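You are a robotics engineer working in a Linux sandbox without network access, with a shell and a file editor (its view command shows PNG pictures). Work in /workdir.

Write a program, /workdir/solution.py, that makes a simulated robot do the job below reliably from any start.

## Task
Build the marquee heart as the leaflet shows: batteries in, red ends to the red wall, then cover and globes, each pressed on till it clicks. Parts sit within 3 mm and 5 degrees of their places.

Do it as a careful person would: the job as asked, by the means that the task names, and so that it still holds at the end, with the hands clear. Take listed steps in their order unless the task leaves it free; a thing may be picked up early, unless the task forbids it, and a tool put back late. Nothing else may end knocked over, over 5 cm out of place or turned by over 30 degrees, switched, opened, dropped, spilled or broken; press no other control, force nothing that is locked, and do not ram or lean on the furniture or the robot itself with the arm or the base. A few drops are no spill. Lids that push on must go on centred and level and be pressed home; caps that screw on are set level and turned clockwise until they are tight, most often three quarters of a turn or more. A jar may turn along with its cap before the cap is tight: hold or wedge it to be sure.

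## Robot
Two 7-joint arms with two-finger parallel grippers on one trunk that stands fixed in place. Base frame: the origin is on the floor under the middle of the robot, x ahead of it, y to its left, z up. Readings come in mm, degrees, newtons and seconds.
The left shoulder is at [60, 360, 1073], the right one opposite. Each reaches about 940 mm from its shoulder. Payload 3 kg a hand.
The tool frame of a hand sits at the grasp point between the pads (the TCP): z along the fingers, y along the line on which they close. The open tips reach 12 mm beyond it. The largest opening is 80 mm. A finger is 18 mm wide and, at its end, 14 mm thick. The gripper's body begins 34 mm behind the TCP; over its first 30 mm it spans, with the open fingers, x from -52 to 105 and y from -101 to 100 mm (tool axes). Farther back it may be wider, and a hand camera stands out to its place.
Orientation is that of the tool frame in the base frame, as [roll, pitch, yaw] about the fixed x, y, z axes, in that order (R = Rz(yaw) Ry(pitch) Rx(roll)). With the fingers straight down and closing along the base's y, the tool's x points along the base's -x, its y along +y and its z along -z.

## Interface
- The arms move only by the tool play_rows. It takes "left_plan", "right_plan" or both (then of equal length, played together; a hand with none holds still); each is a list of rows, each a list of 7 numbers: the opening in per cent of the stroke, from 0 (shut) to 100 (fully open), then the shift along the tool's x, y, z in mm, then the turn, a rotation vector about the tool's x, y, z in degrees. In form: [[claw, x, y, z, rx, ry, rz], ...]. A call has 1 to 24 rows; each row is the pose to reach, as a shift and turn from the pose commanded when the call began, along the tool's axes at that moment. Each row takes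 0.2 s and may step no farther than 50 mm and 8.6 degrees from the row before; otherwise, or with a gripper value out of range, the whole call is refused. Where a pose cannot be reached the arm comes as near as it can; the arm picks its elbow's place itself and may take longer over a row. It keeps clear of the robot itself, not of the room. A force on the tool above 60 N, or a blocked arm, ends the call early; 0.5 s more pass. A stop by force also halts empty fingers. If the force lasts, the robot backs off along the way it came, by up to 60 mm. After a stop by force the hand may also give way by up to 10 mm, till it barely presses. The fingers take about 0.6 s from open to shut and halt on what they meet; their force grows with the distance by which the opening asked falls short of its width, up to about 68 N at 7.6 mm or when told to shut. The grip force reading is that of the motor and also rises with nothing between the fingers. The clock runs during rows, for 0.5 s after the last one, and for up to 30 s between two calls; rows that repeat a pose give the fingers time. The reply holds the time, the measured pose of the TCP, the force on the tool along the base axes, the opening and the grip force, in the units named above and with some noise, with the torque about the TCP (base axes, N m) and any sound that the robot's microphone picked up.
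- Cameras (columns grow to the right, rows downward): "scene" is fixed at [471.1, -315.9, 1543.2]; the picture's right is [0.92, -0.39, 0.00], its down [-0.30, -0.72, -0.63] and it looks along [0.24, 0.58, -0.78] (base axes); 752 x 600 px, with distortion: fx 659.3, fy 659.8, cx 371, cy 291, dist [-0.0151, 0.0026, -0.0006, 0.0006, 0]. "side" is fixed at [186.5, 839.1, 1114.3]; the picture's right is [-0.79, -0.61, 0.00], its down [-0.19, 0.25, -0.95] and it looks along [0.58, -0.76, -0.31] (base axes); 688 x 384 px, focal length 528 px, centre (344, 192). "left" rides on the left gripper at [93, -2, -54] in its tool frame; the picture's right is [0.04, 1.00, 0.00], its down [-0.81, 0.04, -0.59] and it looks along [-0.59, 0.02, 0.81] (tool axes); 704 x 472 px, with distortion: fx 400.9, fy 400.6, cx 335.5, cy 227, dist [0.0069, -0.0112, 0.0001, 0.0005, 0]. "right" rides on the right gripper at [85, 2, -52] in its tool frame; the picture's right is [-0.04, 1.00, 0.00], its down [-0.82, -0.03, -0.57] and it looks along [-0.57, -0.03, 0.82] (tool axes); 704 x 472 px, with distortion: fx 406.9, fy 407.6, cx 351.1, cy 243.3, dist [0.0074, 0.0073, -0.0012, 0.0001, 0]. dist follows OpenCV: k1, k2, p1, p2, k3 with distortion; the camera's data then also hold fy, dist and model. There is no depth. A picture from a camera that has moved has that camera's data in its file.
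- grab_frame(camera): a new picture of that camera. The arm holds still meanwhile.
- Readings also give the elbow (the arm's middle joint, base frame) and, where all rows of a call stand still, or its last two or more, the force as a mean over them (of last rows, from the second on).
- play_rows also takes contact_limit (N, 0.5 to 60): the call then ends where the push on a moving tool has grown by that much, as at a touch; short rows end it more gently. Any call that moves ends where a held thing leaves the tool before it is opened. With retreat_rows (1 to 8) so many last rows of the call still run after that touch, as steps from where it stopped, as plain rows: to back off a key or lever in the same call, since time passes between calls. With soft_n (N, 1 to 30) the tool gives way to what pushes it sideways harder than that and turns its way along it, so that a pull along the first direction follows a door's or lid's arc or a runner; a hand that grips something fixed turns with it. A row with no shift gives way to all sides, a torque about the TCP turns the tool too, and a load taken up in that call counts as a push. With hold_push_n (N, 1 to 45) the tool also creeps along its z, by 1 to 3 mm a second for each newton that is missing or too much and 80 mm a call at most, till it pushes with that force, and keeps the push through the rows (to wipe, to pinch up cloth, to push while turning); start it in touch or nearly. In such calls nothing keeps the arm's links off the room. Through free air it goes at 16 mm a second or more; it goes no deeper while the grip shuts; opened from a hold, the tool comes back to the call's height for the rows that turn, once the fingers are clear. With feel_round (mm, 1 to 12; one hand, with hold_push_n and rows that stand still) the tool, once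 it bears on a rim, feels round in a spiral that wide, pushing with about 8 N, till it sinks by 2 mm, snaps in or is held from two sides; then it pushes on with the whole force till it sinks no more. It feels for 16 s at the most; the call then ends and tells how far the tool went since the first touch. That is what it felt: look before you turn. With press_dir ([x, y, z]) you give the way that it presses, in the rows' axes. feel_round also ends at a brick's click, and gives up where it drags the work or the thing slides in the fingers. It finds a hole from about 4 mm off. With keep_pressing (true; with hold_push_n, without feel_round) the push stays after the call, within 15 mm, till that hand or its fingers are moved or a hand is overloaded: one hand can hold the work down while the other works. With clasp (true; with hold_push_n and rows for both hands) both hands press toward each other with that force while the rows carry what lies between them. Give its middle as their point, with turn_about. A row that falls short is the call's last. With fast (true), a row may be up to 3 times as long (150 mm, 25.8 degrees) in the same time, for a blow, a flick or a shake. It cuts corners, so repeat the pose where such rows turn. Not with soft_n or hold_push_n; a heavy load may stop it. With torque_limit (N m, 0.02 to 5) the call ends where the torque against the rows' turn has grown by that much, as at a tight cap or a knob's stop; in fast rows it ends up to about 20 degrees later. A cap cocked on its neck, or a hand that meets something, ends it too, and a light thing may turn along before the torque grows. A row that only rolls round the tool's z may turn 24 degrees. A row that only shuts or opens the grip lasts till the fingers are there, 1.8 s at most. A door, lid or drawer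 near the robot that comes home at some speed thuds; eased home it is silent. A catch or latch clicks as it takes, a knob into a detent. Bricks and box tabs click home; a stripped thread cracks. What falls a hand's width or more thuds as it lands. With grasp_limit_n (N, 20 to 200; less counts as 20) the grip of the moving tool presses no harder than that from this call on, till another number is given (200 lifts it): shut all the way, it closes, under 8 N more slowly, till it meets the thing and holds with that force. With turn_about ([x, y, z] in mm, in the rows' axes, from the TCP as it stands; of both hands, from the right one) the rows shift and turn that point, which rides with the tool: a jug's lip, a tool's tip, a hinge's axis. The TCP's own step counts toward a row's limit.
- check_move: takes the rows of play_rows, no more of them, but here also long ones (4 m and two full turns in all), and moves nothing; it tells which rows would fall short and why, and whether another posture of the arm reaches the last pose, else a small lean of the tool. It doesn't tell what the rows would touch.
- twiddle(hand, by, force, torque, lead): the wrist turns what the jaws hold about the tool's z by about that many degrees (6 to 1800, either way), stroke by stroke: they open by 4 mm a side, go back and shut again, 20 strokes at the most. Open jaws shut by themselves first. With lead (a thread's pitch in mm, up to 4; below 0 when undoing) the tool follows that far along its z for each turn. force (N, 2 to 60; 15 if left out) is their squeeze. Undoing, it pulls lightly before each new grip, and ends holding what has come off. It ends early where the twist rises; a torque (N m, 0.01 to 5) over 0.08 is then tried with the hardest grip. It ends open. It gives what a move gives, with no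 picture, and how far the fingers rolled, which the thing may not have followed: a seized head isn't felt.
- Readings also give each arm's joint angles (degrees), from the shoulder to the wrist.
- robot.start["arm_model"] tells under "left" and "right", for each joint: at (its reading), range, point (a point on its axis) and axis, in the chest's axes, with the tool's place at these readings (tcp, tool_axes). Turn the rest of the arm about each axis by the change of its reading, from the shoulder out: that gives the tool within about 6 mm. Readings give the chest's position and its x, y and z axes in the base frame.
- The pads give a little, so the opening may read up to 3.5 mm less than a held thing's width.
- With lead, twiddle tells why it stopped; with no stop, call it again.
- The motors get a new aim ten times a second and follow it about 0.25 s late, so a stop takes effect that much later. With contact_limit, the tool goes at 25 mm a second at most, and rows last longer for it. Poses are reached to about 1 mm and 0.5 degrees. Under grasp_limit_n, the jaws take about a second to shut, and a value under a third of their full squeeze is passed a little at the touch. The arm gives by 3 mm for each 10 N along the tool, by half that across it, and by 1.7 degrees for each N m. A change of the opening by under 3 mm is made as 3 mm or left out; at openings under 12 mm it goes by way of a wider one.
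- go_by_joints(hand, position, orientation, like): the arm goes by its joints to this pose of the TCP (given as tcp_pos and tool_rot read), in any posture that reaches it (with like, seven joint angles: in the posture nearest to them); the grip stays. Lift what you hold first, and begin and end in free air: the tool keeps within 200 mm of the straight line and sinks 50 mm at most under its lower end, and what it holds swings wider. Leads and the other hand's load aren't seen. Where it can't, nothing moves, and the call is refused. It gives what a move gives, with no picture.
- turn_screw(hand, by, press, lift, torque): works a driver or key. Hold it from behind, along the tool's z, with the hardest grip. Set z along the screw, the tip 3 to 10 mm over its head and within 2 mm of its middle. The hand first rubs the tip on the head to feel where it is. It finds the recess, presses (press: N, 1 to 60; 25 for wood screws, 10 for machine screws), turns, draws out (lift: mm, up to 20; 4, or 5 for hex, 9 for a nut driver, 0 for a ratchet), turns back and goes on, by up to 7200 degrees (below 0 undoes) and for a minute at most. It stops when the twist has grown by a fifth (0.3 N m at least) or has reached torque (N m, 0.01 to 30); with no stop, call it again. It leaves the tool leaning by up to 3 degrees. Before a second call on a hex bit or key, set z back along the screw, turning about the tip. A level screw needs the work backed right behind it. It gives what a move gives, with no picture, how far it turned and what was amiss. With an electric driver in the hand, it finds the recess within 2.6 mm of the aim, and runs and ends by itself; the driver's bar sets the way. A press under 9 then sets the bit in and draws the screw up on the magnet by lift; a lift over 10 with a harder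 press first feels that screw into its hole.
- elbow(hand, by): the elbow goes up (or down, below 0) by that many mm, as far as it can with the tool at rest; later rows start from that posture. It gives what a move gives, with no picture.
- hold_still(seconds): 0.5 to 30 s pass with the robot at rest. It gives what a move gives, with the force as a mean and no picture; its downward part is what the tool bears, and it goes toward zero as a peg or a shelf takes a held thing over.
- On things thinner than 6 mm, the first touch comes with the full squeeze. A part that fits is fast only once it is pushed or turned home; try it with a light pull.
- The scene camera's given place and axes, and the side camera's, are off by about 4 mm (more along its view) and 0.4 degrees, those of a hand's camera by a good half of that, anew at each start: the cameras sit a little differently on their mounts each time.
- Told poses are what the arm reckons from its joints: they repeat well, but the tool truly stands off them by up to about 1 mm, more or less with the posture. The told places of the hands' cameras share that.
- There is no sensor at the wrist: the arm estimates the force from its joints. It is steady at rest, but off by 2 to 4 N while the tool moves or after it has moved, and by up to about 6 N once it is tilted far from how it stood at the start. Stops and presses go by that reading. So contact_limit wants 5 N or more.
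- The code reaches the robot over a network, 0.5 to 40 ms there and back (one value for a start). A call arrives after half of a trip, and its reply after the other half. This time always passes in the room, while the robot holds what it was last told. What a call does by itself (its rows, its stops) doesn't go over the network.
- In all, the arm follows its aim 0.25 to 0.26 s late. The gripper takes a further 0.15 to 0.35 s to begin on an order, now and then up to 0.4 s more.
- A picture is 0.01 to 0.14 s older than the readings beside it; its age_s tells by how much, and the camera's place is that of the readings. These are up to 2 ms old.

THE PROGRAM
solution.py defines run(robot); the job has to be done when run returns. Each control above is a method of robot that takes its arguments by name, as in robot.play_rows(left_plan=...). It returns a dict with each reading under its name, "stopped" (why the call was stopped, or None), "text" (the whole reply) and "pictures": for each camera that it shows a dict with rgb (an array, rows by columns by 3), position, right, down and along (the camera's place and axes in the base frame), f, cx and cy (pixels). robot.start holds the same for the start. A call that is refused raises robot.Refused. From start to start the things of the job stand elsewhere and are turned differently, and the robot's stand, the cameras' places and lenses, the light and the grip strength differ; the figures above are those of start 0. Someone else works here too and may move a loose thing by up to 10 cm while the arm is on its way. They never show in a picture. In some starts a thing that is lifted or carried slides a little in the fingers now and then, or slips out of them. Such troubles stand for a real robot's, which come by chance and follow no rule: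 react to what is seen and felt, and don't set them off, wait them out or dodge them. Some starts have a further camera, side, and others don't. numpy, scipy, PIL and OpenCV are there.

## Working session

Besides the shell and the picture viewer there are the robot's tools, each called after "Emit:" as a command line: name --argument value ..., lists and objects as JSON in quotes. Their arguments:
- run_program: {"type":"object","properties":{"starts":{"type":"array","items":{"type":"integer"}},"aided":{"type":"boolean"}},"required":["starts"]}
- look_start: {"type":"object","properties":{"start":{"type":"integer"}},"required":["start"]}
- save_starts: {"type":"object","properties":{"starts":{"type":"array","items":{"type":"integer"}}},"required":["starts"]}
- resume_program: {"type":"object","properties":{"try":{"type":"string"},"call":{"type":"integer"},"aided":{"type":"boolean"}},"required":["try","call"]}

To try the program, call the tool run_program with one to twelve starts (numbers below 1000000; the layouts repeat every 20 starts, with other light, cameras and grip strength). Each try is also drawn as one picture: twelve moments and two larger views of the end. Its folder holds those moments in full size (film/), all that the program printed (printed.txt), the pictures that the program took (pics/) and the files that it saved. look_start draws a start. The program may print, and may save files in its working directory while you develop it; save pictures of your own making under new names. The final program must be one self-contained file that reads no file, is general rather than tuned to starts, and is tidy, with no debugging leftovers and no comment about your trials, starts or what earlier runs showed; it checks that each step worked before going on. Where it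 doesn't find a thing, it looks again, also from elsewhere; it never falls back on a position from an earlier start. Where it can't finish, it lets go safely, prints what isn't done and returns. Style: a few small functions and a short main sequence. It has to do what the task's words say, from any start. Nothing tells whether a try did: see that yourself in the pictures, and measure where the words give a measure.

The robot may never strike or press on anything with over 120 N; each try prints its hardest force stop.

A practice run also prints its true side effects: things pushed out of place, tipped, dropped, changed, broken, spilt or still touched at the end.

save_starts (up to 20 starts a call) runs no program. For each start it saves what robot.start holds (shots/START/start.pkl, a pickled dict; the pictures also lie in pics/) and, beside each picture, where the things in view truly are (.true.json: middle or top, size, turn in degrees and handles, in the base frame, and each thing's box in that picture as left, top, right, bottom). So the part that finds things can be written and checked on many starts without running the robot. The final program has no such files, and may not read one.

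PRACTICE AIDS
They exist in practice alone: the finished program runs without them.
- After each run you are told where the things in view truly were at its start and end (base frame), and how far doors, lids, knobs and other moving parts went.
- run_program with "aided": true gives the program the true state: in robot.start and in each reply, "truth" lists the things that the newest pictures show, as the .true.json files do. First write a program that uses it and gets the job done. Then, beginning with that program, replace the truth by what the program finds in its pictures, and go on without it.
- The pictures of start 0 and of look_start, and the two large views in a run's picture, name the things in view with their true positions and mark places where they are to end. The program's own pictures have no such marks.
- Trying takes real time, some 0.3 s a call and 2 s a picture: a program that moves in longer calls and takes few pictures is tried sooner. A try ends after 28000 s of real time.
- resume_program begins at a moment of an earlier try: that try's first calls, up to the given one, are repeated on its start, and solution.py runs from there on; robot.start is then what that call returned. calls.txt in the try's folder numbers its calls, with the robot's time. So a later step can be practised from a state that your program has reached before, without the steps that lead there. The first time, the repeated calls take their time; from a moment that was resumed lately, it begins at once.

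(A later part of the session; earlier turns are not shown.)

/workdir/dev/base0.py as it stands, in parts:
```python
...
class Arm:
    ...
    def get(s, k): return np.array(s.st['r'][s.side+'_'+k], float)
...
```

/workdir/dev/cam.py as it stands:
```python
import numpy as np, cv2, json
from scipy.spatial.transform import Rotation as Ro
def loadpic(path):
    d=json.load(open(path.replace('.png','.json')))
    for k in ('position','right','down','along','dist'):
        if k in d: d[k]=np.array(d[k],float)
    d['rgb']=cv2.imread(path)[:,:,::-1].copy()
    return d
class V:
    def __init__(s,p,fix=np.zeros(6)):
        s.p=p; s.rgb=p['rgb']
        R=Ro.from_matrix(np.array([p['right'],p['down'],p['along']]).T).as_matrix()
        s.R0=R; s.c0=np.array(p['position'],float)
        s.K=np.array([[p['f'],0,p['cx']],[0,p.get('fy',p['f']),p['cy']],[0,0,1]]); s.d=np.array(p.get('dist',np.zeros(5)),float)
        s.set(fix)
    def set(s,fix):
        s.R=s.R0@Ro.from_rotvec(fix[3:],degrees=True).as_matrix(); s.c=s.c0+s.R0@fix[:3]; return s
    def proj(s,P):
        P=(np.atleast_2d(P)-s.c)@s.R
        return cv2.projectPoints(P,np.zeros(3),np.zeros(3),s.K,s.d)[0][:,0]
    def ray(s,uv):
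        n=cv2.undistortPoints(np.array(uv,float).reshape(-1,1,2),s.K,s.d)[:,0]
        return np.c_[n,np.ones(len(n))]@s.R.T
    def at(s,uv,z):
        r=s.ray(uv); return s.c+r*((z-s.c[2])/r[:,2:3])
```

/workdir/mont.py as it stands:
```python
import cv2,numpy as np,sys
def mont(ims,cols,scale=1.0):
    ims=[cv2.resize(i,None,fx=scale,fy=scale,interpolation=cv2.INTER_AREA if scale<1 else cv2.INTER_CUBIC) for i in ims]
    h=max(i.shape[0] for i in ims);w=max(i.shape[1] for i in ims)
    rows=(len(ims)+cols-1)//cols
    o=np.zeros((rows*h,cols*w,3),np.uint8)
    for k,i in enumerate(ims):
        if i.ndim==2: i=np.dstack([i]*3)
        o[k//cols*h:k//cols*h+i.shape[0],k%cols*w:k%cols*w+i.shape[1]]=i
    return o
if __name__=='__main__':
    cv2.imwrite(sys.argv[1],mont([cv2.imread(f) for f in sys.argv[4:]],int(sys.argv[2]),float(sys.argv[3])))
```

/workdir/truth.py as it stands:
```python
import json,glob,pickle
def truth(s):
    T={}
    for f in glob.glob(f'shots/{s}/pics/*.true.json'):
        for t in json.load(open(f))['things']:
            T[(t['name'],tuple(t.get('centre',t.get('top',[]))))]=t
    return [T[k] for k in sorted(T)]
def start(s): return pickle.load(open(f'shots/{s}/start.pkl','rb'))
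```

Emit:
run_program --starts '[40,41,42,43,44,45,46,47,48,49]' --aided true

```text
start 40: the program ran to its end; ended at 43 s after 26 calls; force stops 0; side effects: none; picture: runs/005_start40/film.png
truly, at the start (base frame, mm): battery middle [651.0, -70.0, 758.0], turned -105.0 degrees; battery middle [689.0, -80.0, 758.0], turned -105.0 degrees; battery cover middle [652.0, 427.0, 755.0], turned -7.0 degrees; white globe middle [777.0, 496.0, 769.0], turned 62.0 degrees; white globe middle [763.0, 438.0, 769.0], turned -82.0 degrees; white globe middle [777.0, 14.0, 769.0], turned 163.0 degrees; white globe middle [786.0, -44.0, 769.0], turned 25.0 degrees; gold globe middle [835.0, 24.0, 769.0], turned -42.0 degrees; gold globe middle [820.0, 425.0, 769.0], turned 6.0 degrees; gold globe middle [834.0, 482.0, 769.0], turned 127.0 degrees; gold globe middle [844.0, -34.0, 769.0], turned 17.0 degrees; battery rest middle [670.0, -75.0, 751.0], turned -105.0 degrees; globe holder middle [810.0, -10.0, 749.0], turned -80.0 degrees; globe holder middle [799.0, 460.0, 749.0], turned -104.0 degrees; sugar tin middle [671.0, 598.0, 754.0], turned -85.0 degrees; marquee heart middle [754.0, 145.0, 757.0], turned -27.0 degrees
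truly, at the end (base frame, mm): battery middle [651.0, -70.0, 758.0], turned -105.0 degrees; battery middle [689.0, -80.0, 758.0], turned -105.0 degrees; battery cover middle [652.0, 427.0, 755.0], turned -7.0 degrees; white globe middle [777.0, 496.0, 769.0], turned 62.0 degrees; white globe middle [763.0, 438.0, 769.0], turned -82.0 degrees; white globe middle [777.0, 14.0, 769.0], turned 163.0 degrees; white globe middle [786.0, -44.0, 769.0], turned 25.0 degrees; gold globe middle [835.0, 24.0, 769.0], turned -42.0 degrees; gold globe middle [820.0, 425.0, 769.0], turned 6.0 degrees; gold globe middle [834.0, 482.0, 769.0], turned 127.0 degrees; gold globe middle [844.0, -34.0, 769.0], turned 17.0 degrees; sugar tin middle [671.0, 598.0, 754.0], turned -85.0 degrees; battery rest middle [670.0, -75.0, 751.0], turned -105.0 degrees; globe holder middle [799.0, 460.0, 749.0], turned -104.0 degrees; pink mailer right inner wall middle [609.0, 699.0, 745.0], turned to 0.0 degrees (shut 90.0, open 0.0)
truly, parts that move: pink mailer right inner wall turns from 90 (shut) to 0 (open) degrees: 0 at the start, 0 to 0 on the way, 0 at the end; pink mailer right wall top turns from 90 (shut) to 0 (open) degrees: 0 at the start, 0 to 0 on the way, 0 at the end

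start 41: the program ran to its end; ended at 44 s after 28 calls; force stops 0; side effects: none; picture: runs/005_start41/film.png
truly, at the start (base frame, mm): battery middle [606.0, -99.0, 760.0], turned 81.0 degrees; battery middle [565.0, -93.0, 760.0], turned 81.0 degrees; battery cover middle [592.0, 401.0, 756.0], turned 18.0 degrees; white globe middle [790.0, -88.0, 770.0], turned -12.0 degrees; white globe middle [776.0, -29.0, 770.0], turned 22.0 degrees; white globe middle [776.0, 434.0, 770.0], turned -153.0 degrees; white globe middle [717.0, -43.0, 770.0], turned -107.0 degrees; gold globe middle [802.0, 379.0, 770.0], turned 56.0 degrees; gold globe middle [731.0, -102.0, 770.0], turned 121.0 degrees; gold globe middle [747.0, 353.0, 770.0], turned -30.0 degrees; gold globe middle [721.0, 408.0, 770.0], turned -95.0 degrees; battery rest middle [586.0, -96.0, 752.0], turned 81.0 degrees; globe holder middle [754.0, -65.0, 751.0], turned -76.0 degrees; marquee heart middle [727.0, 126.0, 758.0], turned -31.0 degrees; globe holder middle [762.0, 394.0, 751.0], turned -65.0 degrees
truly, at the end (base frame, mm): battery middle [606.0, -99.0, 760.0], turned 81.0 degrees; battery middle [565.0, -93.0, 760.0], turned 81.0 degrees; battery cover middle [592.0, 401.0, 756.0], turned 18.0 degrees; white globe middle [790.0, -88.0, 770.0], turned -12.0 degrees; white globe middle [776.0, -29.0, 770.0], turned 22.0 degrees; white globe middle [776.0, 434.0, 770.0], turned -153.0 degrees; white globe middle [717.0, -43.0, 770.0], turned -107.0 degrees; gold globe middle [802.0, 379.0, 770.0], turned 56.0 degrees; gold globe middle [731.0, -102.0, 770.0], turned 121.0 degrees; gold globe middle [747.0, 353.0, 770.0], turned -30.0 degrees; gold globe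 middle [721.0, 408.0, 770.0], turned -95.0 degrees; battery rest middle [586.0, -96.0, 752.0], turned 81.0 degrees; sugar tin middle [626.0, 633.0, 754.0], turned -113.0 degrees; globe holder middle [754.0, -65.0, 751.0], turned -76.0 degrees; pink mailer right lid wing middle [726.0, 657.0, 746.0], turned to 0.0 degrees (shut 90.0, open 0.0); pink mailer right back ear middle [641.0, 695.0, 746.0], turned to 0.0 degrees (shut 90.0, open 0.0)
truly, parts that move: pink mailer right inner wall turns from 90 (shut) to 0 (open) degrees: 0 at the start, 0 to 0 on the way, 0 at the end; pink mailer right lid wing turns from 90 (shut) to 0 (open) degrees: 0 at the start, 0 to 0 on the way, 0 at the end; pink mailer right back ear turns from 90 (shut) to 0 (open) degrees: 0 at the start, 0 to 0 on the way, 0 at the end

start 42: the program ran to its end; ended at 47 s after 28 calls; force stops 0; side effects: none; picture: runs/005_start42/film.png
truly, at the start (base frame, mm): battery middle [808.0, -447.0, 755.0], turned 134.0 degrees; battery middle [778.0, -476.0, 755.0], turned 134.0 degrees; battery cover middle [661.0, 55.0, 752.0], turned 174.0 degrees; white globe middle [793.0, 76.0, 766.0], turned -89.0 degrees; white globe middle [702.0, -412.0, 766.0], turned 117.0 degrees; white globe middle [839.0, 37.0, 766.0], turned 146.0 degrees; white globe middle [638.0, -468.0, 766.0], turned 64.0 degrees; gold globe middle [642.0, -408.0, 766.0], turned -120.0 degrees; gold globe middle [800.0, -9.0, 766.0], turned 109.0 degrees; gold globe middle [698.0, -472.0, 766.0], turned -48.0 degrees; gold globe middle [754.0, 30.0, 766.0], turned 30.0 degrees; pink mailer right front ear middle [715.0, 567.0, 742.0], turned to -0.0 degrees (shut 90.0, open 0.0);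 pink mailer right inner wall middle [702.0, 444.0, 742.0], turned to 0.0 degrees (shut 90.0, open 0.0); pink mailer right wall top middle [731.0, 466.0, 742.0], turned to 0.0 degrees (shut 90.0, open 0.0); pink mailer right outer wall middle [761.0, 488.0, 742.0], turned to -0.0 degrees (shut 90.0, open 0.0)
truly, at the end (base frame, mm): battery middle [808.0, -447.0, 755.0], turned 134.0 degrees; battery middle [778.0, -476.0, 755.0], turned 134.0 degrees; battery cover middle [661.0, 55.0, 752.0], turned 174.0 degrees; white globe middle [793.0, 76.0, 766.0], turned -89.0 degrees; white globe middle [702.0, -412.0, 766.0], turned 117.0 degrees; white globe middle [839.0, 37.0, 766.0], turned 146.0 degrees; white globe middle [638.0, -468.0, 766.0], turned 64.0 degrees; gold globe middle [642.0, -408.0, 766.0], turned -120.0 degrees; gold globe middle [800.0, -9.0, 766.0], turned 109.0 degrees; gold globe middle [698.0, -472.0, 766.0], turned -48.0 degrees; gold globe middle [754.0, 30.0, 766.0], turned 30.0 degrees; globe holder middle [670.0, -440.0, 746.0], turned -94.0 degrees; marquee heart middle [753.0, -219.0, 753.0], turned -93.0 degrees; battery rest middle [793.0, -461.0, 748.0], turned 134.0 degrees; pink mailer right front ear middle [715.0, 567.0, 742.0], turned to -0.0 degrees (shut 90.0, open 0.0); pink mailer right inner wall middle [702.0, 444.0, 742.0], turned to 0.0 degrees (shut 90.0, open 0.0)
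truly, parts that move: pink mailer right front ear turns from 90 (shut) to 0 (open) degrees: -0 at the start, -0 to -0 on the way, -0 at the end; pink mailer right inner wall turns from 90 (shut) to 0 (open) degrees: 0 at the start, 0 to 0 on the way, 0 at the end; pink mailer right wall top turns from 90 (shut) to 0 (open) degrees: 0 at the start, 0 to 0 on the way, 0 at the end; pink mailer right outer wall turns from 90 (shut) to 0 (open) degrees: -0 at the start, -0 to -0 on the way, -0 at the end; pink mailer right lid wing turns from 90 (shut) to 0 (open) degrees: 0 at the start, 0 to 0 on the way, 0 at the end; pink mailer right back ear turns from 90 (shut) to 0 (open) degrees: 0 at the start, 0 to 0 on the way, 0 at the end

start 43: the program ran to its end; ended at 46 s after 28 calls; force stops 0; side effects: none; picture: runs/005_start43/film.png
truly, at the start (base frame, mm): battery middle [626.0, 328.0, 762.0], turned -103.0 degrees; battery middle [666.0, 318.0, 762.0], turned -103.0 degrees; battery cover middle [699.0, -162.0, 759.0], turned -68.0 degrees; white globe middle [834.0, -85.0, 773.0], turned 58.0 degrees; white globe middle [749.0, 377.0, 773.0], turned -158.0 degrees; white globe middle [861.0, -140.0, 773.0], turned 84.0 degrees; white globe middle [732.0, 436.0, 773.0], turned -3.0 degrees; gold globe middle [779.0, -112.0, 773.0], turned 57.0 degrees; gold globe middle [806.0, -166.0, 773.0], turned 145.0 degrees; gold globe middle [808.0, 394.0, 773.0], turned -153.0 degrees; gold globe middle [791.0, 453.0, 773.0], turned 43.0 degrees; battery rest middle [646.0, 323.0, 755.0], turned -103.0 degrees; sugar tin middle [688.0, 536.0, 757.0], turned -143.0 degrees; globe holder middle [770.0, 415.0, 753.0], turned -75.0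 degrees; pink mailer right front ear middle [576.0, 655.0, 749.0], turned to -0.0 degrees (shut 90.0, open 0.0); pink mailer right inner wall middle [690.0, 608.0, 749.0], turned to 0.0 degrees (shut 90.0, open 0.0)
truly, at the end (base frame, mm): battery middle [626.0, 328.0, 762.0], turned -103.0 degrees; battery middle [666.0, 318.0, 762.0], turned -103.0 degrees; battery cover middle [699.0, -162.0, 759.0], turned -68.0 degrees; white globe middle [834.0, -85.0, 773.0], turned 58.0 degrees; white globe middle [749.0, 377.0, 773.0], turned -158.0 degrees; white globe middle [861.0, -140.0, 773.0], turned 84.0 degrees; white globe middle [732.0, 436.0, 773.0], turned -3.0 degrees; gold globe middle [779.0, -112.0, 773.0], turned 57.0 degrees; gold globe middle [806.0, -166.0, 773.0], turned 145.0 degrees; gold globe middle [808.0, 394.0, 773.0], turned -153.0 degrees; gold globe middle [791.0, 453.0, 773.0], turned 43.0 degrees; sugar tin middle [688.0, 536.0, 757.0], turned -143.0 degrees; pink mailer right inner wall middle [690.0, 608.0, 749.0], turned to 0.0 degrees (shut 90.0, open 0.0); globe holder middle [820.0, -126.0, 753.0], turned -64.0 degrees; pink mailer right front ear middle [576.0, 655.0, 749.0], turned to -0.0 degrees (shut 90.0, open 0.0); globe holder middle [770.0, 415.0, 753.0], turned -75.0 degrees
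truly, parts that move: pink mailer right front ear turns from 90 (shut) to 0 (open) degrees: -0 at the start, -0 to -0 on the way, -0 at the end; pink mailer right inner wall turns from 90 (shut) to 0 (open) degrees: 0 at the start, 0 to 0 on the way, 0 at the end; pink mailer right wall top turns from 90 (shut) to 0 (open) degrees: 0 at the start, 0 to 0 on the way, 0 at the end; pink mailer right outer wall turns from 90 (shut) to 0 (open) degrees: -0 at the start, -0 to -0 on the way, -0 at the end

start 44: the program ran to its end; ended at 48 s after 28 calls; force stops 0; side effects: none; picture: runs/005_start44/film.png
truly, at the start (base frame, mm): battery middle [618.0, 28.0, 745.0], turned -137.0 degrees; battery middle [645.0, -1.0, 745.0], turned -137.0 degrees; battery cover middle [485.0, -454.0, 741.0], turned 81.0 degrees; white globe middle [748.0, 53.0, 755.0], turned -92.0 degrees; white globe middle [760.0, -4.0, 755.0], turned -25.0 degrees; white globe middle [806.0, 65.0, 755.0], turned -39.0 degrees; white globe middle [817.0, 7.0, 755.0], turned -91.0 degrees; gold globe middle [632.0, -410.0, 755.0], turned 20.0 degrees; gold globe middle [634.0, -468.0, 755.0], turned 17.0 degrees; gold globe middle [691.0, -408.0, 755.0], turned -31.0 degrees; gold globe middle [693.0, -466.0, 755.0], turned -35.0 degrees; battery rest middle [631.0, 14.0, 738.0], turned -137.0 degrees; globe holder middle [783.0, 30.0, 736.0], turned -79.0 degrees; marquee heart middle [668.0, -207.0, 743.0], turned -55.0 degrees; sugar tin middle [784.0, 264.0, 739.0], turned -125.0 degrees; globe holder middle [662.0, -438.0, 736.0], turned -88.0 degrees
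truly, at the end (base frame, mm): battery middle [618.0, 28.0, 745.0], turned -137.0 degrees; battery middle [645.0, -1.0, 745.0], turned -137.0 degrees; battery cover middle [485.0, -454.0, 741.0], turned 81.0 degrees; white globe middle [748.0, 53.0, 755.0], turned -92.0 degrees; white globe middle [760.0, -4.0, 755.0], turned -25.0 degrees; white globe middle [806.0, 65.0, 755.0], turned -39.0 degrees; white globe middle [817.0, 7.0, 755.0], turned -91.0 degrees; gold globe middle [632.0, -410.0, 755.0], turned 20.0 degrees; gold globe middle [634.0, -468.0, 755.0], turned 17.0 degrees; gold globe middle [691.0, -408.0, 755.0], turned -31.0 degrees; gold globe middle [693.0, -466.0, 755.0], turned -35.0 degrees; marquee heart middle [668.0, -207.0, 743.0], turned -55.0 degrees; globe holder middle [662.0, -438.0, 736.0], turned -88.0 degrees; pink mailer left front ear middle [714.0, 514.0, 732.0], turned to -0.0 degrees (shut 90.0, open 0.0); leaflet middle [992.0, -328.0, 863.0], turned -120.0 degrees
truly, parts that move: pink mailer right front ear turns from 90 (shut) to 0 (open) degrees: -0 at the start, -0 to -0 on the way, -0 at the end; pink mailer front wall turns from 90 (shut) to 0 (open) degrees: 0 at the start, 0 to 0 on the way, 0 at the end; pink mailer left front ear turns from 90 (shut) to 0 (open) degrees: -0 at the start, -0 to -0 on the way, -0 at the end

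start 45: the program ran to its end; ended at 46 s after 28 calls; force stops 0; side effects: none; picture: runs/005_start45/film.png
truly, at the start (base frame, mm): battery middle [620.0, 169.0, 751.0], turned -124.0 degrees; battery middle [653.0, 146.0, 751.0], turned -124.0 degrees; battery cover middle [774.0, -361.0, 748.0], turned -71.0 degrees; white globe middle [792.0, 229.0, 762.0], turned 173.0 degrees; white globe middle [660.0, -312.0, 762.0], turned -141.0 degrees; white globe middle [599.0, -313.0, 762.0], turned 72.0 degrees; white globe middle [800.0, 143.0, 762.0], turned -123.0 degrees; gold globe middle [598.0, -252.0, 762.0], turned 71.0 degrees; gold globe middle [839.0, 190.0, 762.0], turned 131.0 degrees; gold globe middle [659.0, -251.0, 762.0], turned -50.0 degrees; gold globe middle [754.0, 182.0, 762.0], turned -30.0 degrees; globe holder middle [629.0, -282.0, 742.0], turned -89.0 degrees; pink mailer left front ear middle [707.0, 678.0, 738.0], turned to -0.0 degrees (shut 90.0, open 0.0); pink mailer left inner wall middle [741.0, 797.0, 738.0], turned to -0.0 degrees (shut 90.0, open 0.0); pink mailer left wall top middle [760.0, 766.0, 738.0], turned to -0.0 degrees (shut 90.0, open 0.0); pink mailer left outer wall middle [779.0, 735.0, 738.0], turned to -0.0 degrees (shut 90.0, open 0.0)
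truly, at the end (base frame, mm): battery middle [620.0, 169.0, 751.0], turned -124.0 degrees; battery middle [653.0, 146.0, 751.0], turned -124.0 degrees; battery cover middle [774.0, -361.0, 748.0], turned -71.0 degrees; white globe middle [792.0, 229.0, 762.0], turned 173.0 degrees; white globe middle [660.0, -312.0, 762.0], turned -141.0 degrees; white globe middle [599.0, -313.0, 762.0], turned 72.0 degrees; white globe middle [800.0, 143.0, 762.0], turned -123.0 degrees; gold globe middle [598.0, -252.0, 762.0], turned 71.0 degrees; gold globe middle [839.0, 190.0, 762.0], turned 131.0 degrees; gold globe middle [659.0, -251.0, 762.0], turned -50.0 degrees; gold globe middle [754.0, 182.0, 762.0], turned -30.0 degrees; globe holder middle [629.0, -282.0, 742.0], turned -89.0 degrees; marquee heart middle [740.0, -62.0, 750.0], turned -153.0 degrees; pink mailer front wall middle [767.0, 579.0, 738.0], turned to 0.0 degrees (shut 90.0, open 0.0); pink mailer left front ear middle [707.0, 678.0, 738.0], turned to -0.0 degrees (shut 90.0, open 0.0)
truly, parts that move: pink mailer left front ear turns from 90 (shut) to 0 (open) degrees: -0 at the start, -0 to -0 on the way, -0 at the end; pink mailer left inner wall turns from 90 (shut) to 0 (open) degrees: -0 at the start, -0 to -0 on the way, -0 at the end; pink mailer left wall top turns from 90 (shut) to 0 (open) degrees: -0 at the start, -0 to -0 on the way, -0 at the end; pink mailer left outer wall turns from 90 (shut) to 0 (open) degrees: -0 at the start, -0 to -0 on the way, -0 at the end; pink mailer right front ear turns from 90 (shut) to 0 (open) degrees: -0 at the start, -0 to -0 on the way, -0 at the end; pink mailer front wall turns from 90 (shut) to 0 (open) degrees: 0 at the start, 0 to 0 on the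 way, 0 at the end

start 46: the program ran to its end; ended at 45 s after 28 calls; force stops 0; side effects: none; picture: runs/005_start46/film.png
truly, at the start (base frame, mm): battery middle [643.0, 212.0, 756.0], turned 87.0 degrees; battery middle [683.0, 210.0, 756.0], turned 87.0 degrees; battery cover middle [604.0, -250.0, 753.0], turned 110.0 degrees; white globe middle [713.0, -267.0, 767.0], turned 174.0 degrees; white globe middle [793.0, 197.0, 767.0], turned -111.0 degrees; white globe middle [849.0, 261.0, 767.0], turned 113.0 degrees; white globe middle [790.0, -230.0, 767.0], turned -121.0 degrees; gold globe middle [733.0, -210.0, 767.0], turned 142.0 degrees; gold globe middle [789.0, 257.0, 767.0], turned -91.0 degrees; gold globe middle [853.0, 202.0, 767.0], turned 156.0 degrees; gold globe middle [770.0, -287.0, 767.0], turned 6.0 degrees; battery rest middle [663.0, 211.0, 749.0], turned -93.0 degrees; globe holder middle [752.0, -249.0, 748.0], turned -109.0 degrees; globe holder middle [821.0, 229.0, 748.0], turned -85.0 degrees; marquee heart middle [761.0, 20.0, 755.0], turned -100.0 degrees
truly, at the end (base frame, mm): battery middle [643.0, 212.0, 756.0], turned 87.0 degrees; battery middle [683.0, 210.0, 756.0], turned 87.0 degrees; battery cover middle [604.0, -250.0, 753.0], turned 110.0 degrees; white globe middle [713.0, -267.0, 767.0], turned 174.0 degrees; white globe middle [793.0, 197.0, 767.0], turned -111.0 degrees; white globe middle [849.0, 261.0, 767.0], turned 113.0 degrees; white globe middle [790.0, -230.0, 767.0], turned -121.0 degrees; gold globe middle [733.0, -210.0, 767.0], turned 142.0 degrees; gold globe middle [789.0, 257.0, 767.0], turned -91.0 degrees; gold globe middle [853.0, 202.0, 767.0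], turned 156.0 degrees; gold globe middle [770.0, -287.0, 767.0], turned 6.0 degrees; globe holder middle [752.0, -249.0, 748.0], turned -109.0 degrees; pink mailer right inner wall middle [615.0, 644.0, 743.0], turned to 0.0 degrees (shut 90.0, open 0.0); pink mailer right back ear middle [735.0, 613.0, 743.0], turned to 0.0 degrees (shut 90.0, open 0.0); pink mailer right outer wall middle [676.0, 683.0, 743.0], turned to -0.0 degrees (shut 90.0, open 0.0); pink mailer right lid wing middle [793.0, 540.0, 743.0], turned to 0.0 degrees (shut 90.0, open 0.0)
truly, parts that move: pink mailer right lid wing turns from 90 (shut) to 0 (open) degrees: 0 at the start, 0 to 0 on the way, 0 at the end; pink mailer right inner wall turns from 90 (shut) to 0 (open) degrees: 0 at the start, 0 to 0 on the way, 0 at the end; pink mailer right back ear turns from 90 (shut) to 0 (open) degrees: 0 at the start, 0 to 0 on the way, 0 at the end; pink mailer right outer wall turns from 90 (shut) to 0 (open) degrees: -0 at the start, -0 to -0 on the way, -0 at the end

start 47: the program ran to its end; ended at 48 s after 28 calls; force stops 0; side effects: none; picture: runs/005_start47/film.png
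truly, at the start (base frame, mm): battery middle [621.0, -112.0, 748.0], turned 140.0 degrees; battery middle [595.0, -143.0, 748.0], turned 140.0 degrees; battery cover middle [632.0, 308.0, 744.0], turned 172.0 degrees; white globe middle [807.0, -133.0, 758.0], turned -36.0 degrees; white globe middle [816.0, 324.0, 758.0], turned 126.0 degrees; white globe middle [737.0, -182.0, 758.0], turned -77.0 degrees; white globe middle [796.0, -193.0, 758.0], turned -15.0 degrees; gold globe middle [748.0, -122.0, 758.0], turned 51.0 degrees; gold globe middle [824.0, 384.0, 758.0], turned -141.0 degrees; gold globe middle [764.0, 391.0, 758.0], turned 106.0 degrees; gold globe middle [756.0, 332.0, 758.0], turned -153.0 degrees; battery rest middle [608.0, -127.0, 741.0], turned 140.0 degrees; globe holder middle [772.0, -157.0, 739.0], turned -101.0 degrees; sugar tin middle [686.0, 538.0, 743.0], turned 44.0 degrees
truly, at the end (base frame, mm): battery middle [621.0, -112.0, 748.0], turned 140.0 degrees; battery middle [595.0, -143.0, 748.0], turned 140.0 degrees; battery cover middle [632.0, 308.0, 744.0], turned 172.0 degrees; white globe middle [807.0, -133.0, 758.0], turned -36.0 degrees; white globe middle [816.0, 324.0, 758.0], turned 126.0 degrees; white globe middle [737.0, -182.0, 758.0], turned -77.0 degrees; white globe middle [796.0, -193.0, 758.0], turned -15.0 degrees; gold globe middle [748.0, -122.0, 758.0], turned 51.0 degrees; gold globe middle [824.0, 384.0, 758.0], turned -141.0 degrees; gold globe middle [764.0, 391.0, 758.0], turned 106.0 degrees; gold globe middle [756.0, 332.0, 758.0], turned -153.0 degrees; battery rest middle [608.0, -127.0, 741.0], turned 140.0 degrees; globe holder middle [772.0, -157.0, 739.0], turned -101.0 degrees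; sugar tin middle [686.0, 538.0, 743.0], turned 44.0 degrees
truly, parts that move: pink mailer right inner wall turns from 90 (shut) to 0 (open) degrees: 0 at the start, 0 to 0 on the way, 0 at the end; pink mailer right lid wing turns from 90 (shut) to 0 (open) degrees: 0 at the start, 0 to 0 on the way, 0 at the end

start 48: the program ran to its end; ended at 46 s after 28 calls; force stops 0; side effects: none; picture: runs/005_start48/film.png
truly, at the start (base frame, mm): 
truly, at the end (base frame, mm):

start 49: the program ran to its end; ended at 45 s after 28 calls; force stops 0; side effects: none; picture: runs/005_start49/film.png
truly, at the start (base frame, mm): battery middle [631.0, 267.0, 745.0], turned -103.0 degrees; battery middle [670.0, 258.0, 745.0], turned -103.0 degrees; battery cover middle [646.0, -261.0, 742.0], turned 153.0 degrees; white globe middle [765.0, 292.0, 756.0], turned 112.0 degrees; white globe middle [765.0, -301.0, 756.0], turned 147.0 degrees; white globe middle [822.0, 278.0, 756.0], turned 126.0 degrees; white globe middle [800.0, -226.0, 756.0], turned 61.0 degrees; gold globe middle [745.0, -246.0, 756.0], turned -73.0 degrees; gold globe middle [821.0, -281.0, 756.0], turned -78.0 degrees; gold globe middle [808.0, 221.0, 756.0], turned -141.0 degrees; gold globe middle [751.0, 235.0, 756.0], turned 10.0 degrees; globe holder middle [783.0, -264.0, 736.0], turned -70.0 degrees; battery rest middle [650.0, 263.0, 738.0], turned -103.0 degrees; marquee heart middle [714.0, 2.0, 744.0], turned -100.0 degrees; globe holder middle [786.0, 257.0, 736.0], turned -104.0 degrees; sugar tin middle [629.0, 420.0, 740.0], turned -73.0 degrees
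truly, at the end (base frame, mm): battery middle [631.0, 267.0, 745.0], turned -103.0 degrees; battery middle [670.0, 258.0, 745.0], turned -103.0 degrees; battery cover middle [646.0, -261.0, 742.0], turned 153.0 degrees; white globe middle [765.0, 292.0, 756.0], turned 112.0 degrees; white globe middle [765.0, -301.0, 756.0], turned 147.0 degrees; white globe middle [822.0, 278.0, 756.0], turned 126.0 degrees; white globe middle [800.0, -226.0, 756.0], turned 61.0 degrees; gold globe middle [745.0, -246.0, 756.0], turned -73.0 degrees; gold globe middle [821.0, -281.0, 756.0], turned -78.0 degrees; gold globe middle [808.0, 221.0, 756.0], turned -141.0 degrees; gold globe middle [751.0, 235.0, 756.0], turned 10.0 degrees; globe holder middle [783.0, -264.0, 736.0], turned -70.0 degrees; sugar tin middle [629.0, 420.0, 740.0], turned -73.0 degrees; pink mailer right inner wall middle [679.0, 578.0, 732.0], turned to 0.0 degrees (shut 90.0, open 0.0); pink mailer right front ear middle [555.0, 585.0, 732.0], turned to -0.0 degrees (shut 90.0, open 0.0); pink mailer right wall top middle [656.0, 606.0, 732.0], turned to 0.0 degrees (shut 90.0, open 0.0)
truly, parts that move: pink mailer right inner wall turns from 90 (shut) to 0 (open) degrees: 0 at the start, 0 to 0 on the way, 0 at the end; pink mailer right front ear turns from 90 (shut) to 0 (open) degrees: -0 at the start, -0 to -0 on the way, -0 at the end; pink mailer right wall top turns from 90 (shut) to 0 (open) degrees: 0 at the start, 0 to 0 on the way, 0 at the end; pink mailer right outer wall turns from 90 (shut) to 0 (open) degrees: -0 at the start, -0 to -0 on the way, -0 at the end
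```

```bash
cd /workdir; python3 - <<'E'
import pickle,cv2
from mont import mont
ims=[]
for s in (40,45,48):
    L=pickle.load(open(f'runs/005_start{s}/log.pkl','rb'))
    print([l['tag'] for l in L])
    ims+=[l['pic']['rgb'][:,:,::-1] for l in L[:4]]
cv2.imwrite('tmp/a.png',mont(ims,4,.66))
E
```

```text
['survey', 'survey', 'far', 'battery cover', 'heart', 'far', 'heart', 'battery rest', 'globe holder']
['survey', 'survey', 'far', 'battery rest', 'globe holder', 'heart', 'far', 'battery cover', 'globe holder', 'heart']
['survey', 'survey', 'far', 'heart', 'globe holder', 'battery rest', 'far', 'battery cover', 'heart', 'globe holder']
```

View /workdir/tmp/a.png

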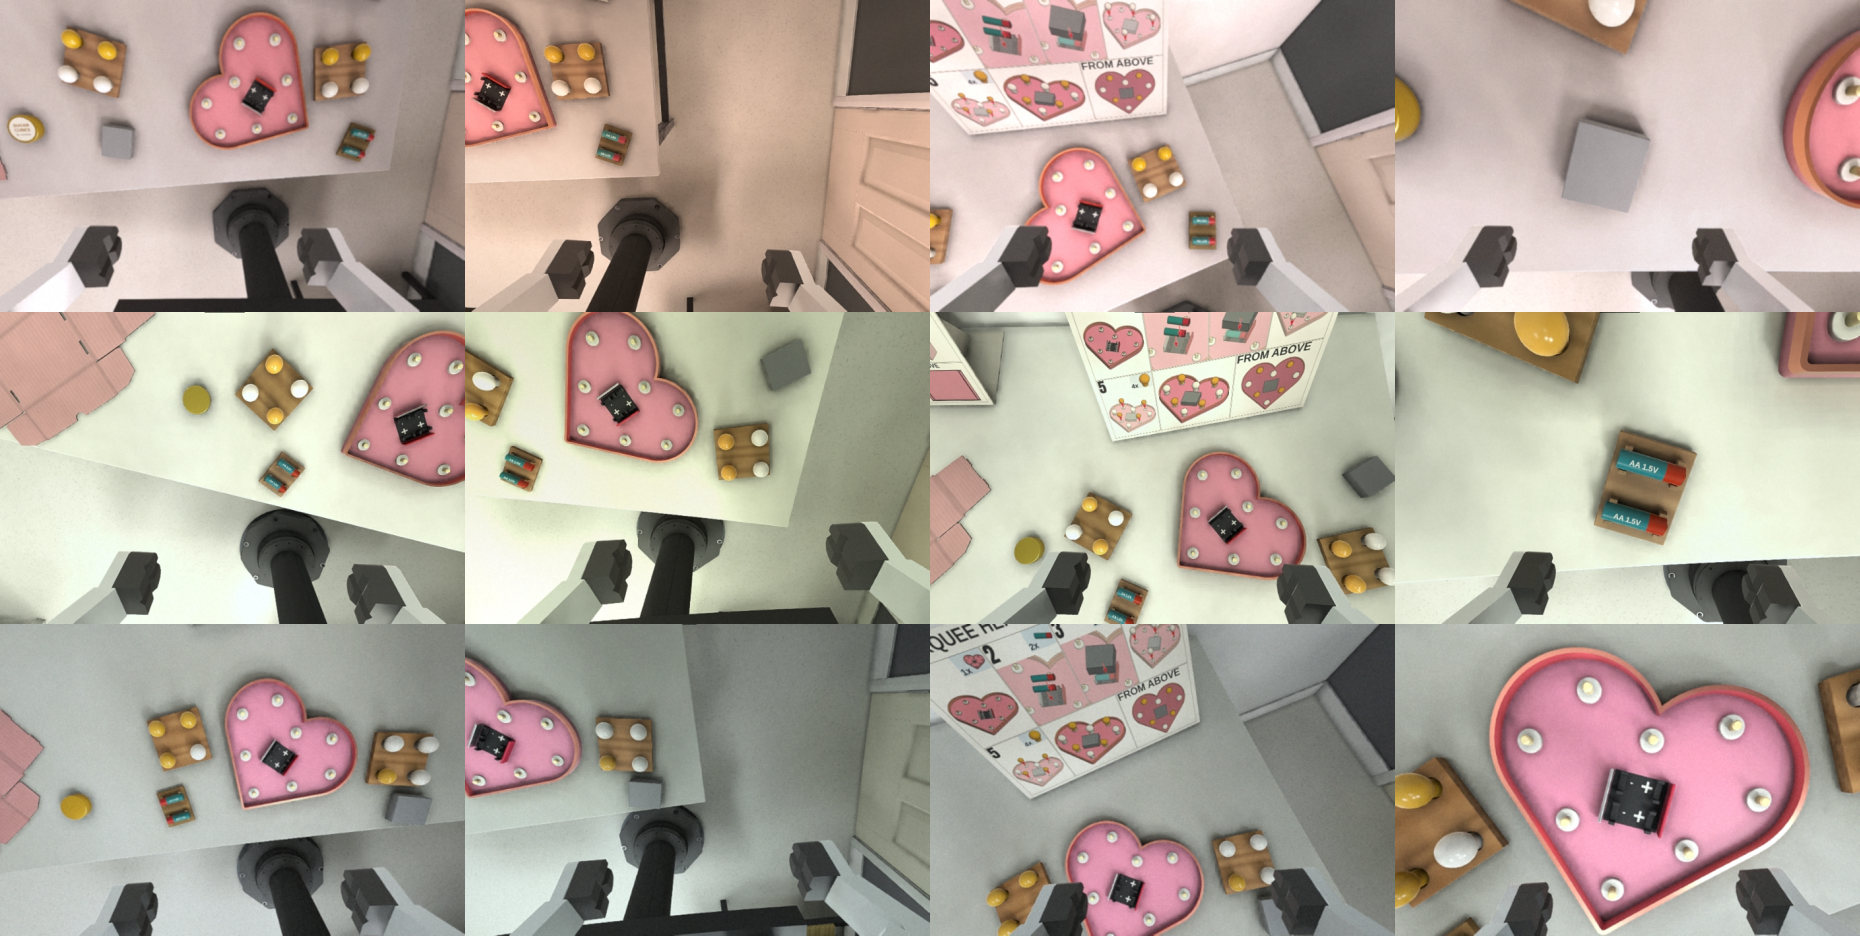

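```bash
cd /workdir; python3 - <<'E'
import cv2,numpy as np,pickle
from truth import *
from mont import mont
ref=cv2.imread('runs/003_start4/pics/045_left.png')
src=(np.array([[1512,1873],[972,1925],[1019,1524],[1511,1556]],np.float32)-[950,1274]).astype(np.float32)/1.35
ref=cv2.warpPerspective(ref,cv2.getPerspectiveTransform(src,np.array([[0,0],[420,0],[420,297],[0,297]],np.float32)),(420,297))
det=cv2.AffineFeature_create(cv2.SIFT_create(),3)
k0,d0=det.detectAndCompute(cv2.cvtColor(ref,6),None); sf=cv2.SIFT_create()
ims=[]
for s in range(20):
    best=(0,None)
    for ss in (s,s+20):
      for cam in ('scene','side'):
        im=cv2.resize(start(ss)['pictures'][cam]['rgb'][:,:,::-1],None,fx=1.5,fy=1.5)
        k,d=sf.detectAndCompute(cv2.cvtColor(im,6),None)
        m=[a for a,b in cv2.BFMatcher().knnMatch(d0,d,2) if a.distance<.7*b.distance]
        if len(m)<8: continue
        H,inl=cv2.findHomography(np.float32([k0[a.queryIdx].pt for a in m]),np.float32([k[a.trainIdx].pt for a in m]),cv2.RANSAC,3)
        if H is None: continue
        w=cv2.warpPerspective(im,H,(420,297),flags=cv2.WARP_INVERSE_MAP|cv2.INTER_CUBIC)
        sc=np.corrcoef(w[160:,250:].ravel(),ref[160:,250:].ravel())[0,1]
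        if sc>best[0]: best=(sc,w)
    ims.append(best[1])
cv2.imwrite('tmp/a.png',mont(ims,5,.85))
E
```

```text
(no output)
```

View /workdir/tmp/a.png

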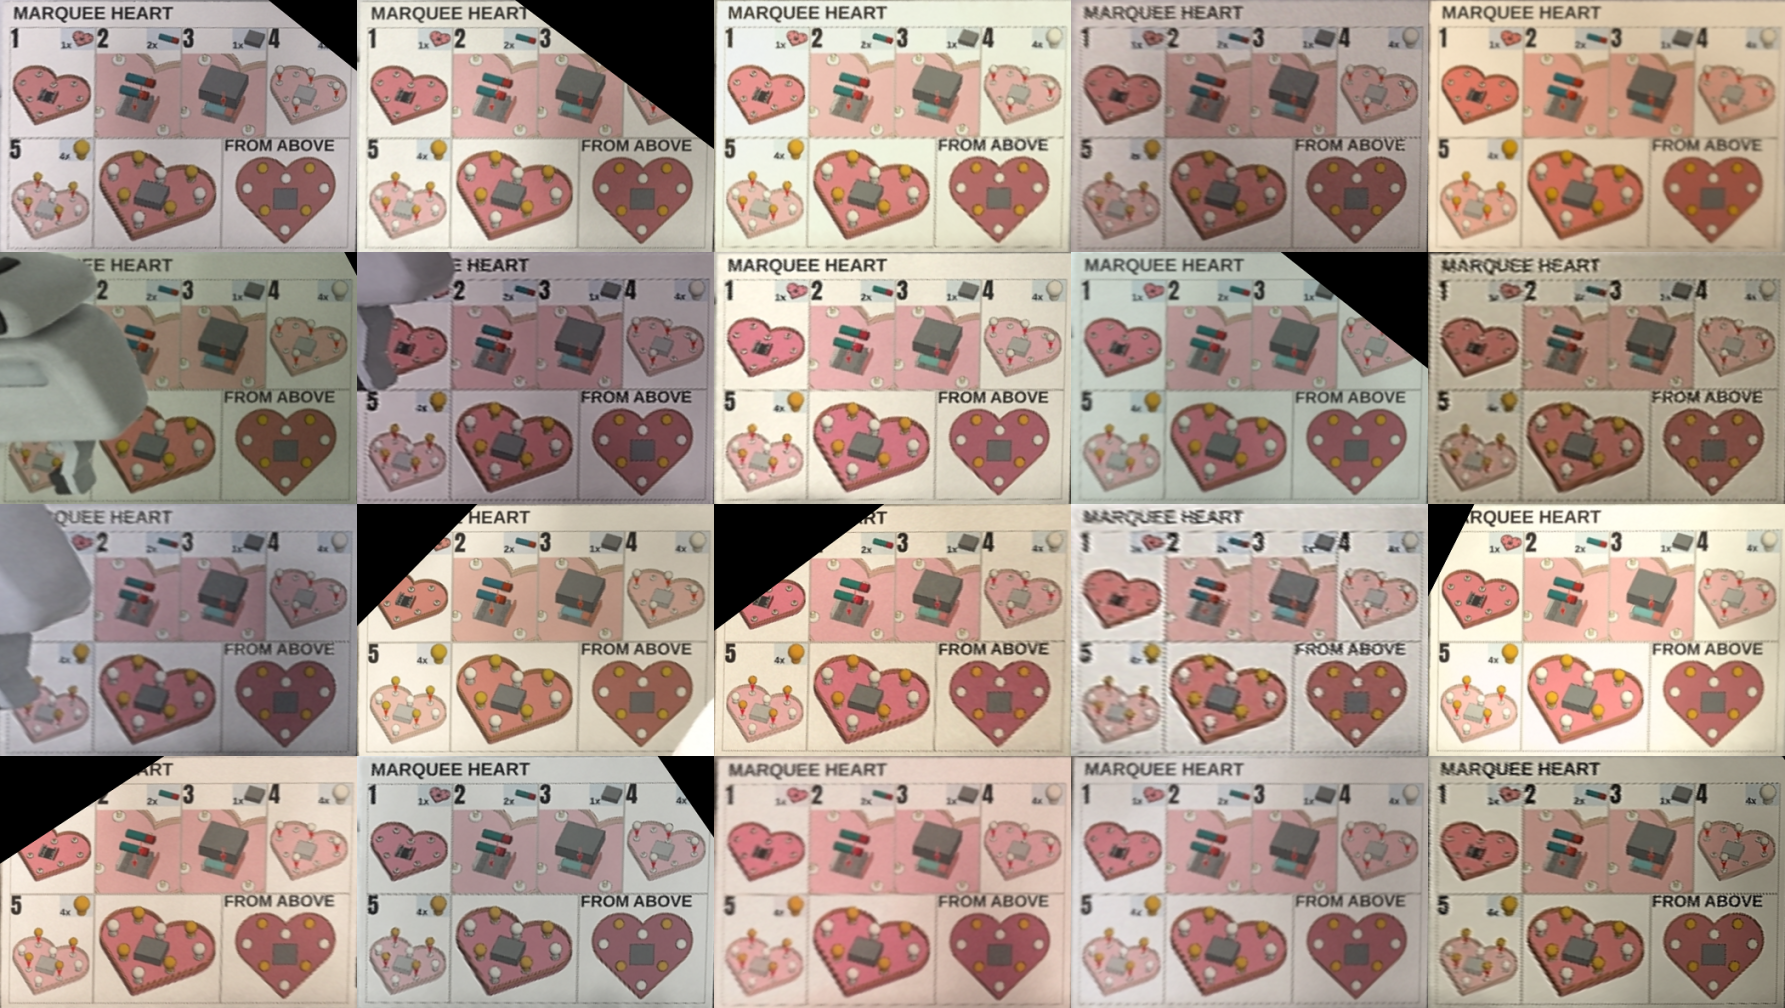

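```bash
cd /workdir; cat > dev/c1.py <<'E'
import sys; sys.path.insert(0,'dev'); sys.path.insert(0,'.')
from fit0 import *
from truth import *
from collections import defaultdict
np.set_printoptions(precision=2,suppress=True,linewidth=150)
def white(rgb):
    p=rgb[::4,::4].reshape(-1,3).astype(float); p=p[(p.max(1)<250)&(p.min(1)>60)]
    c=np.log(p/p[:,1:2]); m=np.median(c,0)
    for _ in range(3): m=np.median(c[abs(c-m).max(1)<.08],0)
    return np.exp(m)
S=defaultdict(list)
def add(v,T):
    w=white(v.rgb); S['white'].append(np.r_[np.log(w)[[0,2]],0,0])
    for t in T:
        if 'yaw' not in t: continue
        c=np.array(t['centre']); R=Ro.from_euler('z',t['yaw'],degrees=True)
        for n,off in {'battery':[('teal',(-18,3,5)),('teal',(-18,-3,5)),('red',(16,3,5))],'battery cover':[('cover',(0,0,11))],'gold globe':[('gold',(0,0,5))],'white globe':[('wglobe',(0,0,5))],'globe holder':[('wood',(0,0,5)),('wood',(44,0,5))],'battery rest':[('rest',(0,0,0))],'sugar tin':[('tin',(0,0,9))],'marquee heart':[('pink',(0,-50,-1)),('pink',(60,30,-1)),('pink',(-60,30,-1)),('black',(0,3,0))]}.get(t['name'],[]):
            u=v.proj(c+R.apply(off))[0].round().astype(int)
            if 3<u[0]<700 and 3<u[1]<310:
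                p=np.median(v.rgb[u[1]-1:u[1]+2,u[0]-1:u[0]+2].reshape(-1,3),0)/w+8
                S[n].append([np.log(p[0]/p[1]),np.log(p[1]/p[2]),p[1],p[1]/np.percentile(v.rgb[:300,:,1],70)])
for s in range(40,50):
    for l in pickle.load(open(f'runs/005_start{s}/log.pkl','rb')): add(V(l['pic']),truth(s%20))
for s in range(40):
    for h in ('left','right'): add(V(start(s)['pictures'][h]),truth(s%20))
for k,v in S.items(): print(k,len(v),*np.percentile(v,[1,10,50,90,99],axis=0).T)
E
python3 dev/c1.py
```

```text
white 179 [-0.15 -0.06  0.01  0.09  0.17] [-0.17 -0.12 -0.04  0.05  0.1 ] [0. 0. 0. 0. 0.] [0. 0. 0. 0. 0.]
teal 250 [-1.13 -0.87 -0.56  0.    0.37] [-0.13 -0.09 -0.01  0.1   0.39] [ 62.47  93.   133.5  180.1  231.12] [0.38 0.47 0.7  0.96 1.13]
red 119 [-0.    0.27  0.91  1.17  1.35] [-0.34 -0.2   0.02  0.34  0.53] [ 38.    48.8   67.   118.6  163.74] [0.19 0.24 0.36 0.63 1.01]
cover 58 [-0.04 -0.03 -0.02 -0.    0.01] [-0.07 -0.06 -0.04 -0.02  0.  ] [103.14 118.7  136.   161.3  190.32] [0.5  0.58 0.75 0.88 1.04]
rest 50 [-0.06  0.15  0.22  0.26  0.29] [0.09 0.21 0.3  0.44 0.54] [ 71.41  79.    99.5  119.2  149.63] [0.41 0.43 0.51 0.67 0.74]
wood 202 [-0.01  0.16  0.22  0.27  0.29] [-0.02  0.22  0.32  0.47  0.79] [ 71.    88.1  113.   151.9  258.89] [0.41 0.48 0.6  0.81 1.15]
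gold 204 [-0.    0.13  0.2   0.28  0.35] [0.   0.56 0.8  1.1  1.65] [112.06 136.   166.   207.7  253.79] [0.58 0.73 0.91 1.08 1.22]
pink 206 [-0.01  0.31  0.38  0.44  0.47] [-0.2  -0.17 -0.1  -0.01  0.04] [103.05 115.   141.   164.5  202.5 ] [0.5  0.58 0.77 0.98 1.11]
black 71 [-0.26 -0.03  0.    0.03  0.05] [-0.08 -0.06 -0.04 -0.01  0.01] [36.7 39.  51.  59.  72.2] [0.16 0.19 0.27 0.37 0.42]
tin 27 [0.   0.02 0.09 0.23 0.26] [-0.02  0.    0.08  0.83  0.95] [141.04 147.   184.   218.2  257.06] [0.64 0.66 0.94 1.18 1.33]
wglobe 229 [-0.1  -0.03  0.    0.02  0.05] [-0.12 -0.04  0.    0.02  0.07] [156.96 180.8  220.   262.   263.  ] [0.77 0.97 1.16 1.38 1.51]
```

```bash
cd /workdir; python3 - <<'E'
import sys; sys.path.insert(0,'dev')
from fit0 import *
from truth import *
from mont import mont
from collections import defaultdict
np.set_printoptions(precision=2,suppress=True,linewidth=150)
D=defaultdict(list);Z=defaultdict(list);HH={}
for s in range(20):
    T=truth(s)+truth(s+20); H=[t for t in T if t['name']=='marquee heart']
    if not H: continue
    HH[s]=H[0]; k=(H[0]['size'][0]+H[0]['size'][1])/(265+231.8)
    z0=np.mean([t['foot_top_z'][0] for t in T if t['name'] in('marquee heart','battery cover')])
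    for t in T:
        if 'size' in t: D[t['name']].append(np.array(t['size'])/k); Z[t['name']].append((np.array([t['centre'][2],*t['foot_top_z']])-z0)/k)
for k in D: print(k,np.mean(D[k],0),np.std(D[k],0),np.mean(Z[k],0))
print({s:(h['centre'][:2],h['yaw']) for s,h in HH.items() if s in (7,11,13,17,19)})
ims=[]
for s in (40,41,43,44,45,46,47,48,49):
    L=pickle.load(open(f'runs/005_start{s}/log.pkl','rb')); h=HH[s%20]
    l=[l for l in L if l['tag']=='far'][0 if h['centre'][1]>0 else 1]; v=V(l['pic'])
    Y,X=np.meshgrid(np.arange(200,-200,-1.),np.arange(260,-220,-1.))
    uv=v.proj(np.c_[X.ravel(),Y.ravel(),0*X.ravel()-13]+h['centre']).reshape(*X.shape,2).astype(np.float32)
    ims.append(cv2.remap(v.rgb[:,:,::-1],uv[...,0],uv[...,1],cv2.INTER_CUBIC))
x,yaw=pickle.load(open('tmp/m1.pkl','rb'))
v=V(loadpic('runs/003_start4/pics/004_right.png'),x[19:25]); v2=V(loadpic('runs/003_start4/pics/008_right.png'),x[19:25])
X,Y=np.meshgrid(np.arange(-150,150,.75),np.arange(150,-150,-.75))
P=Ro.from_euler('z',yaw).apply(np.c_[X.ravel(),Y.ravel(),0*X.ravel()+14])+[667.42,-206.19,739.1]
im=0
for w in (v2,v):
    uv=w.proj(P).reshape(*X.shape,2).astype(np.float32); a=cv2.remap(w.rgb[:,:,::-1],uv[...,0],uv[...,1],cv2.INTER_CUBIC); im=np.where(a.sum(2,keepdims=True)>0,a,im).astype(np.uint8)
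a=np.radians(np.linspace(-44,152,30)); half=np.vstack([[0,-116.5],np.c_[62.5+70*np.cos(a),46+70*np.sin(a)]]); poly=np.vstack([half,half[::-1]*[-1,1]])
cv2.polylines(im,[((poly*[1,-1]+150)/.75).round().astype(np.int32)],True,(255,0,0),1)
ims.append(im)
cv2.imwrite('tmp/a.png',mont(ims,5,.95))
E
```

```text
battery [47.68 13.67 13.67] [0.25 0.28 0.28] [14.33  6.81 21.7 ]
battery cover [62.84 54.92 22.17] [0.23 0.28 0.2 ] [10.89  0.   22.17]
battery rest [56.85 75.64 14.81] [0.28 0.28 0.33] [ 7.39  0.   14.71]
globe holder [98.5  98.5  11.42] [0.32 0.32 0.26] [ 5.64  0.   11.35]
gold globe [28.24 28.24 38.09] [0.27 0.27 0.3 ] [24.74  5.62 43.74]
marquee heart [264.95 231.85  25.51] [0.2  0.2  0.33] [12.74  0.   25.51]
sugar tin [51.83 51.83 18.38] [2.49 2.49 0.68] [ 9.4   0.   18.47]
white globe [28.24 28.24 38.09] [0.27 0.27 0.3 ] [24.74  5.62 43.74]
pink mailer [185.55 117.72   2.99] [0. 0. 0.] [1.   0.   2.99]
{7: ([771.0, 122.0], -110.0), 11: ([675.0, -103.0], -75.0), 13: ([743.0, -9.0], -99.0), 17: ([782.0, -174.0], -115.0), 19: ([794.0, -49.0], -129.0)}
```

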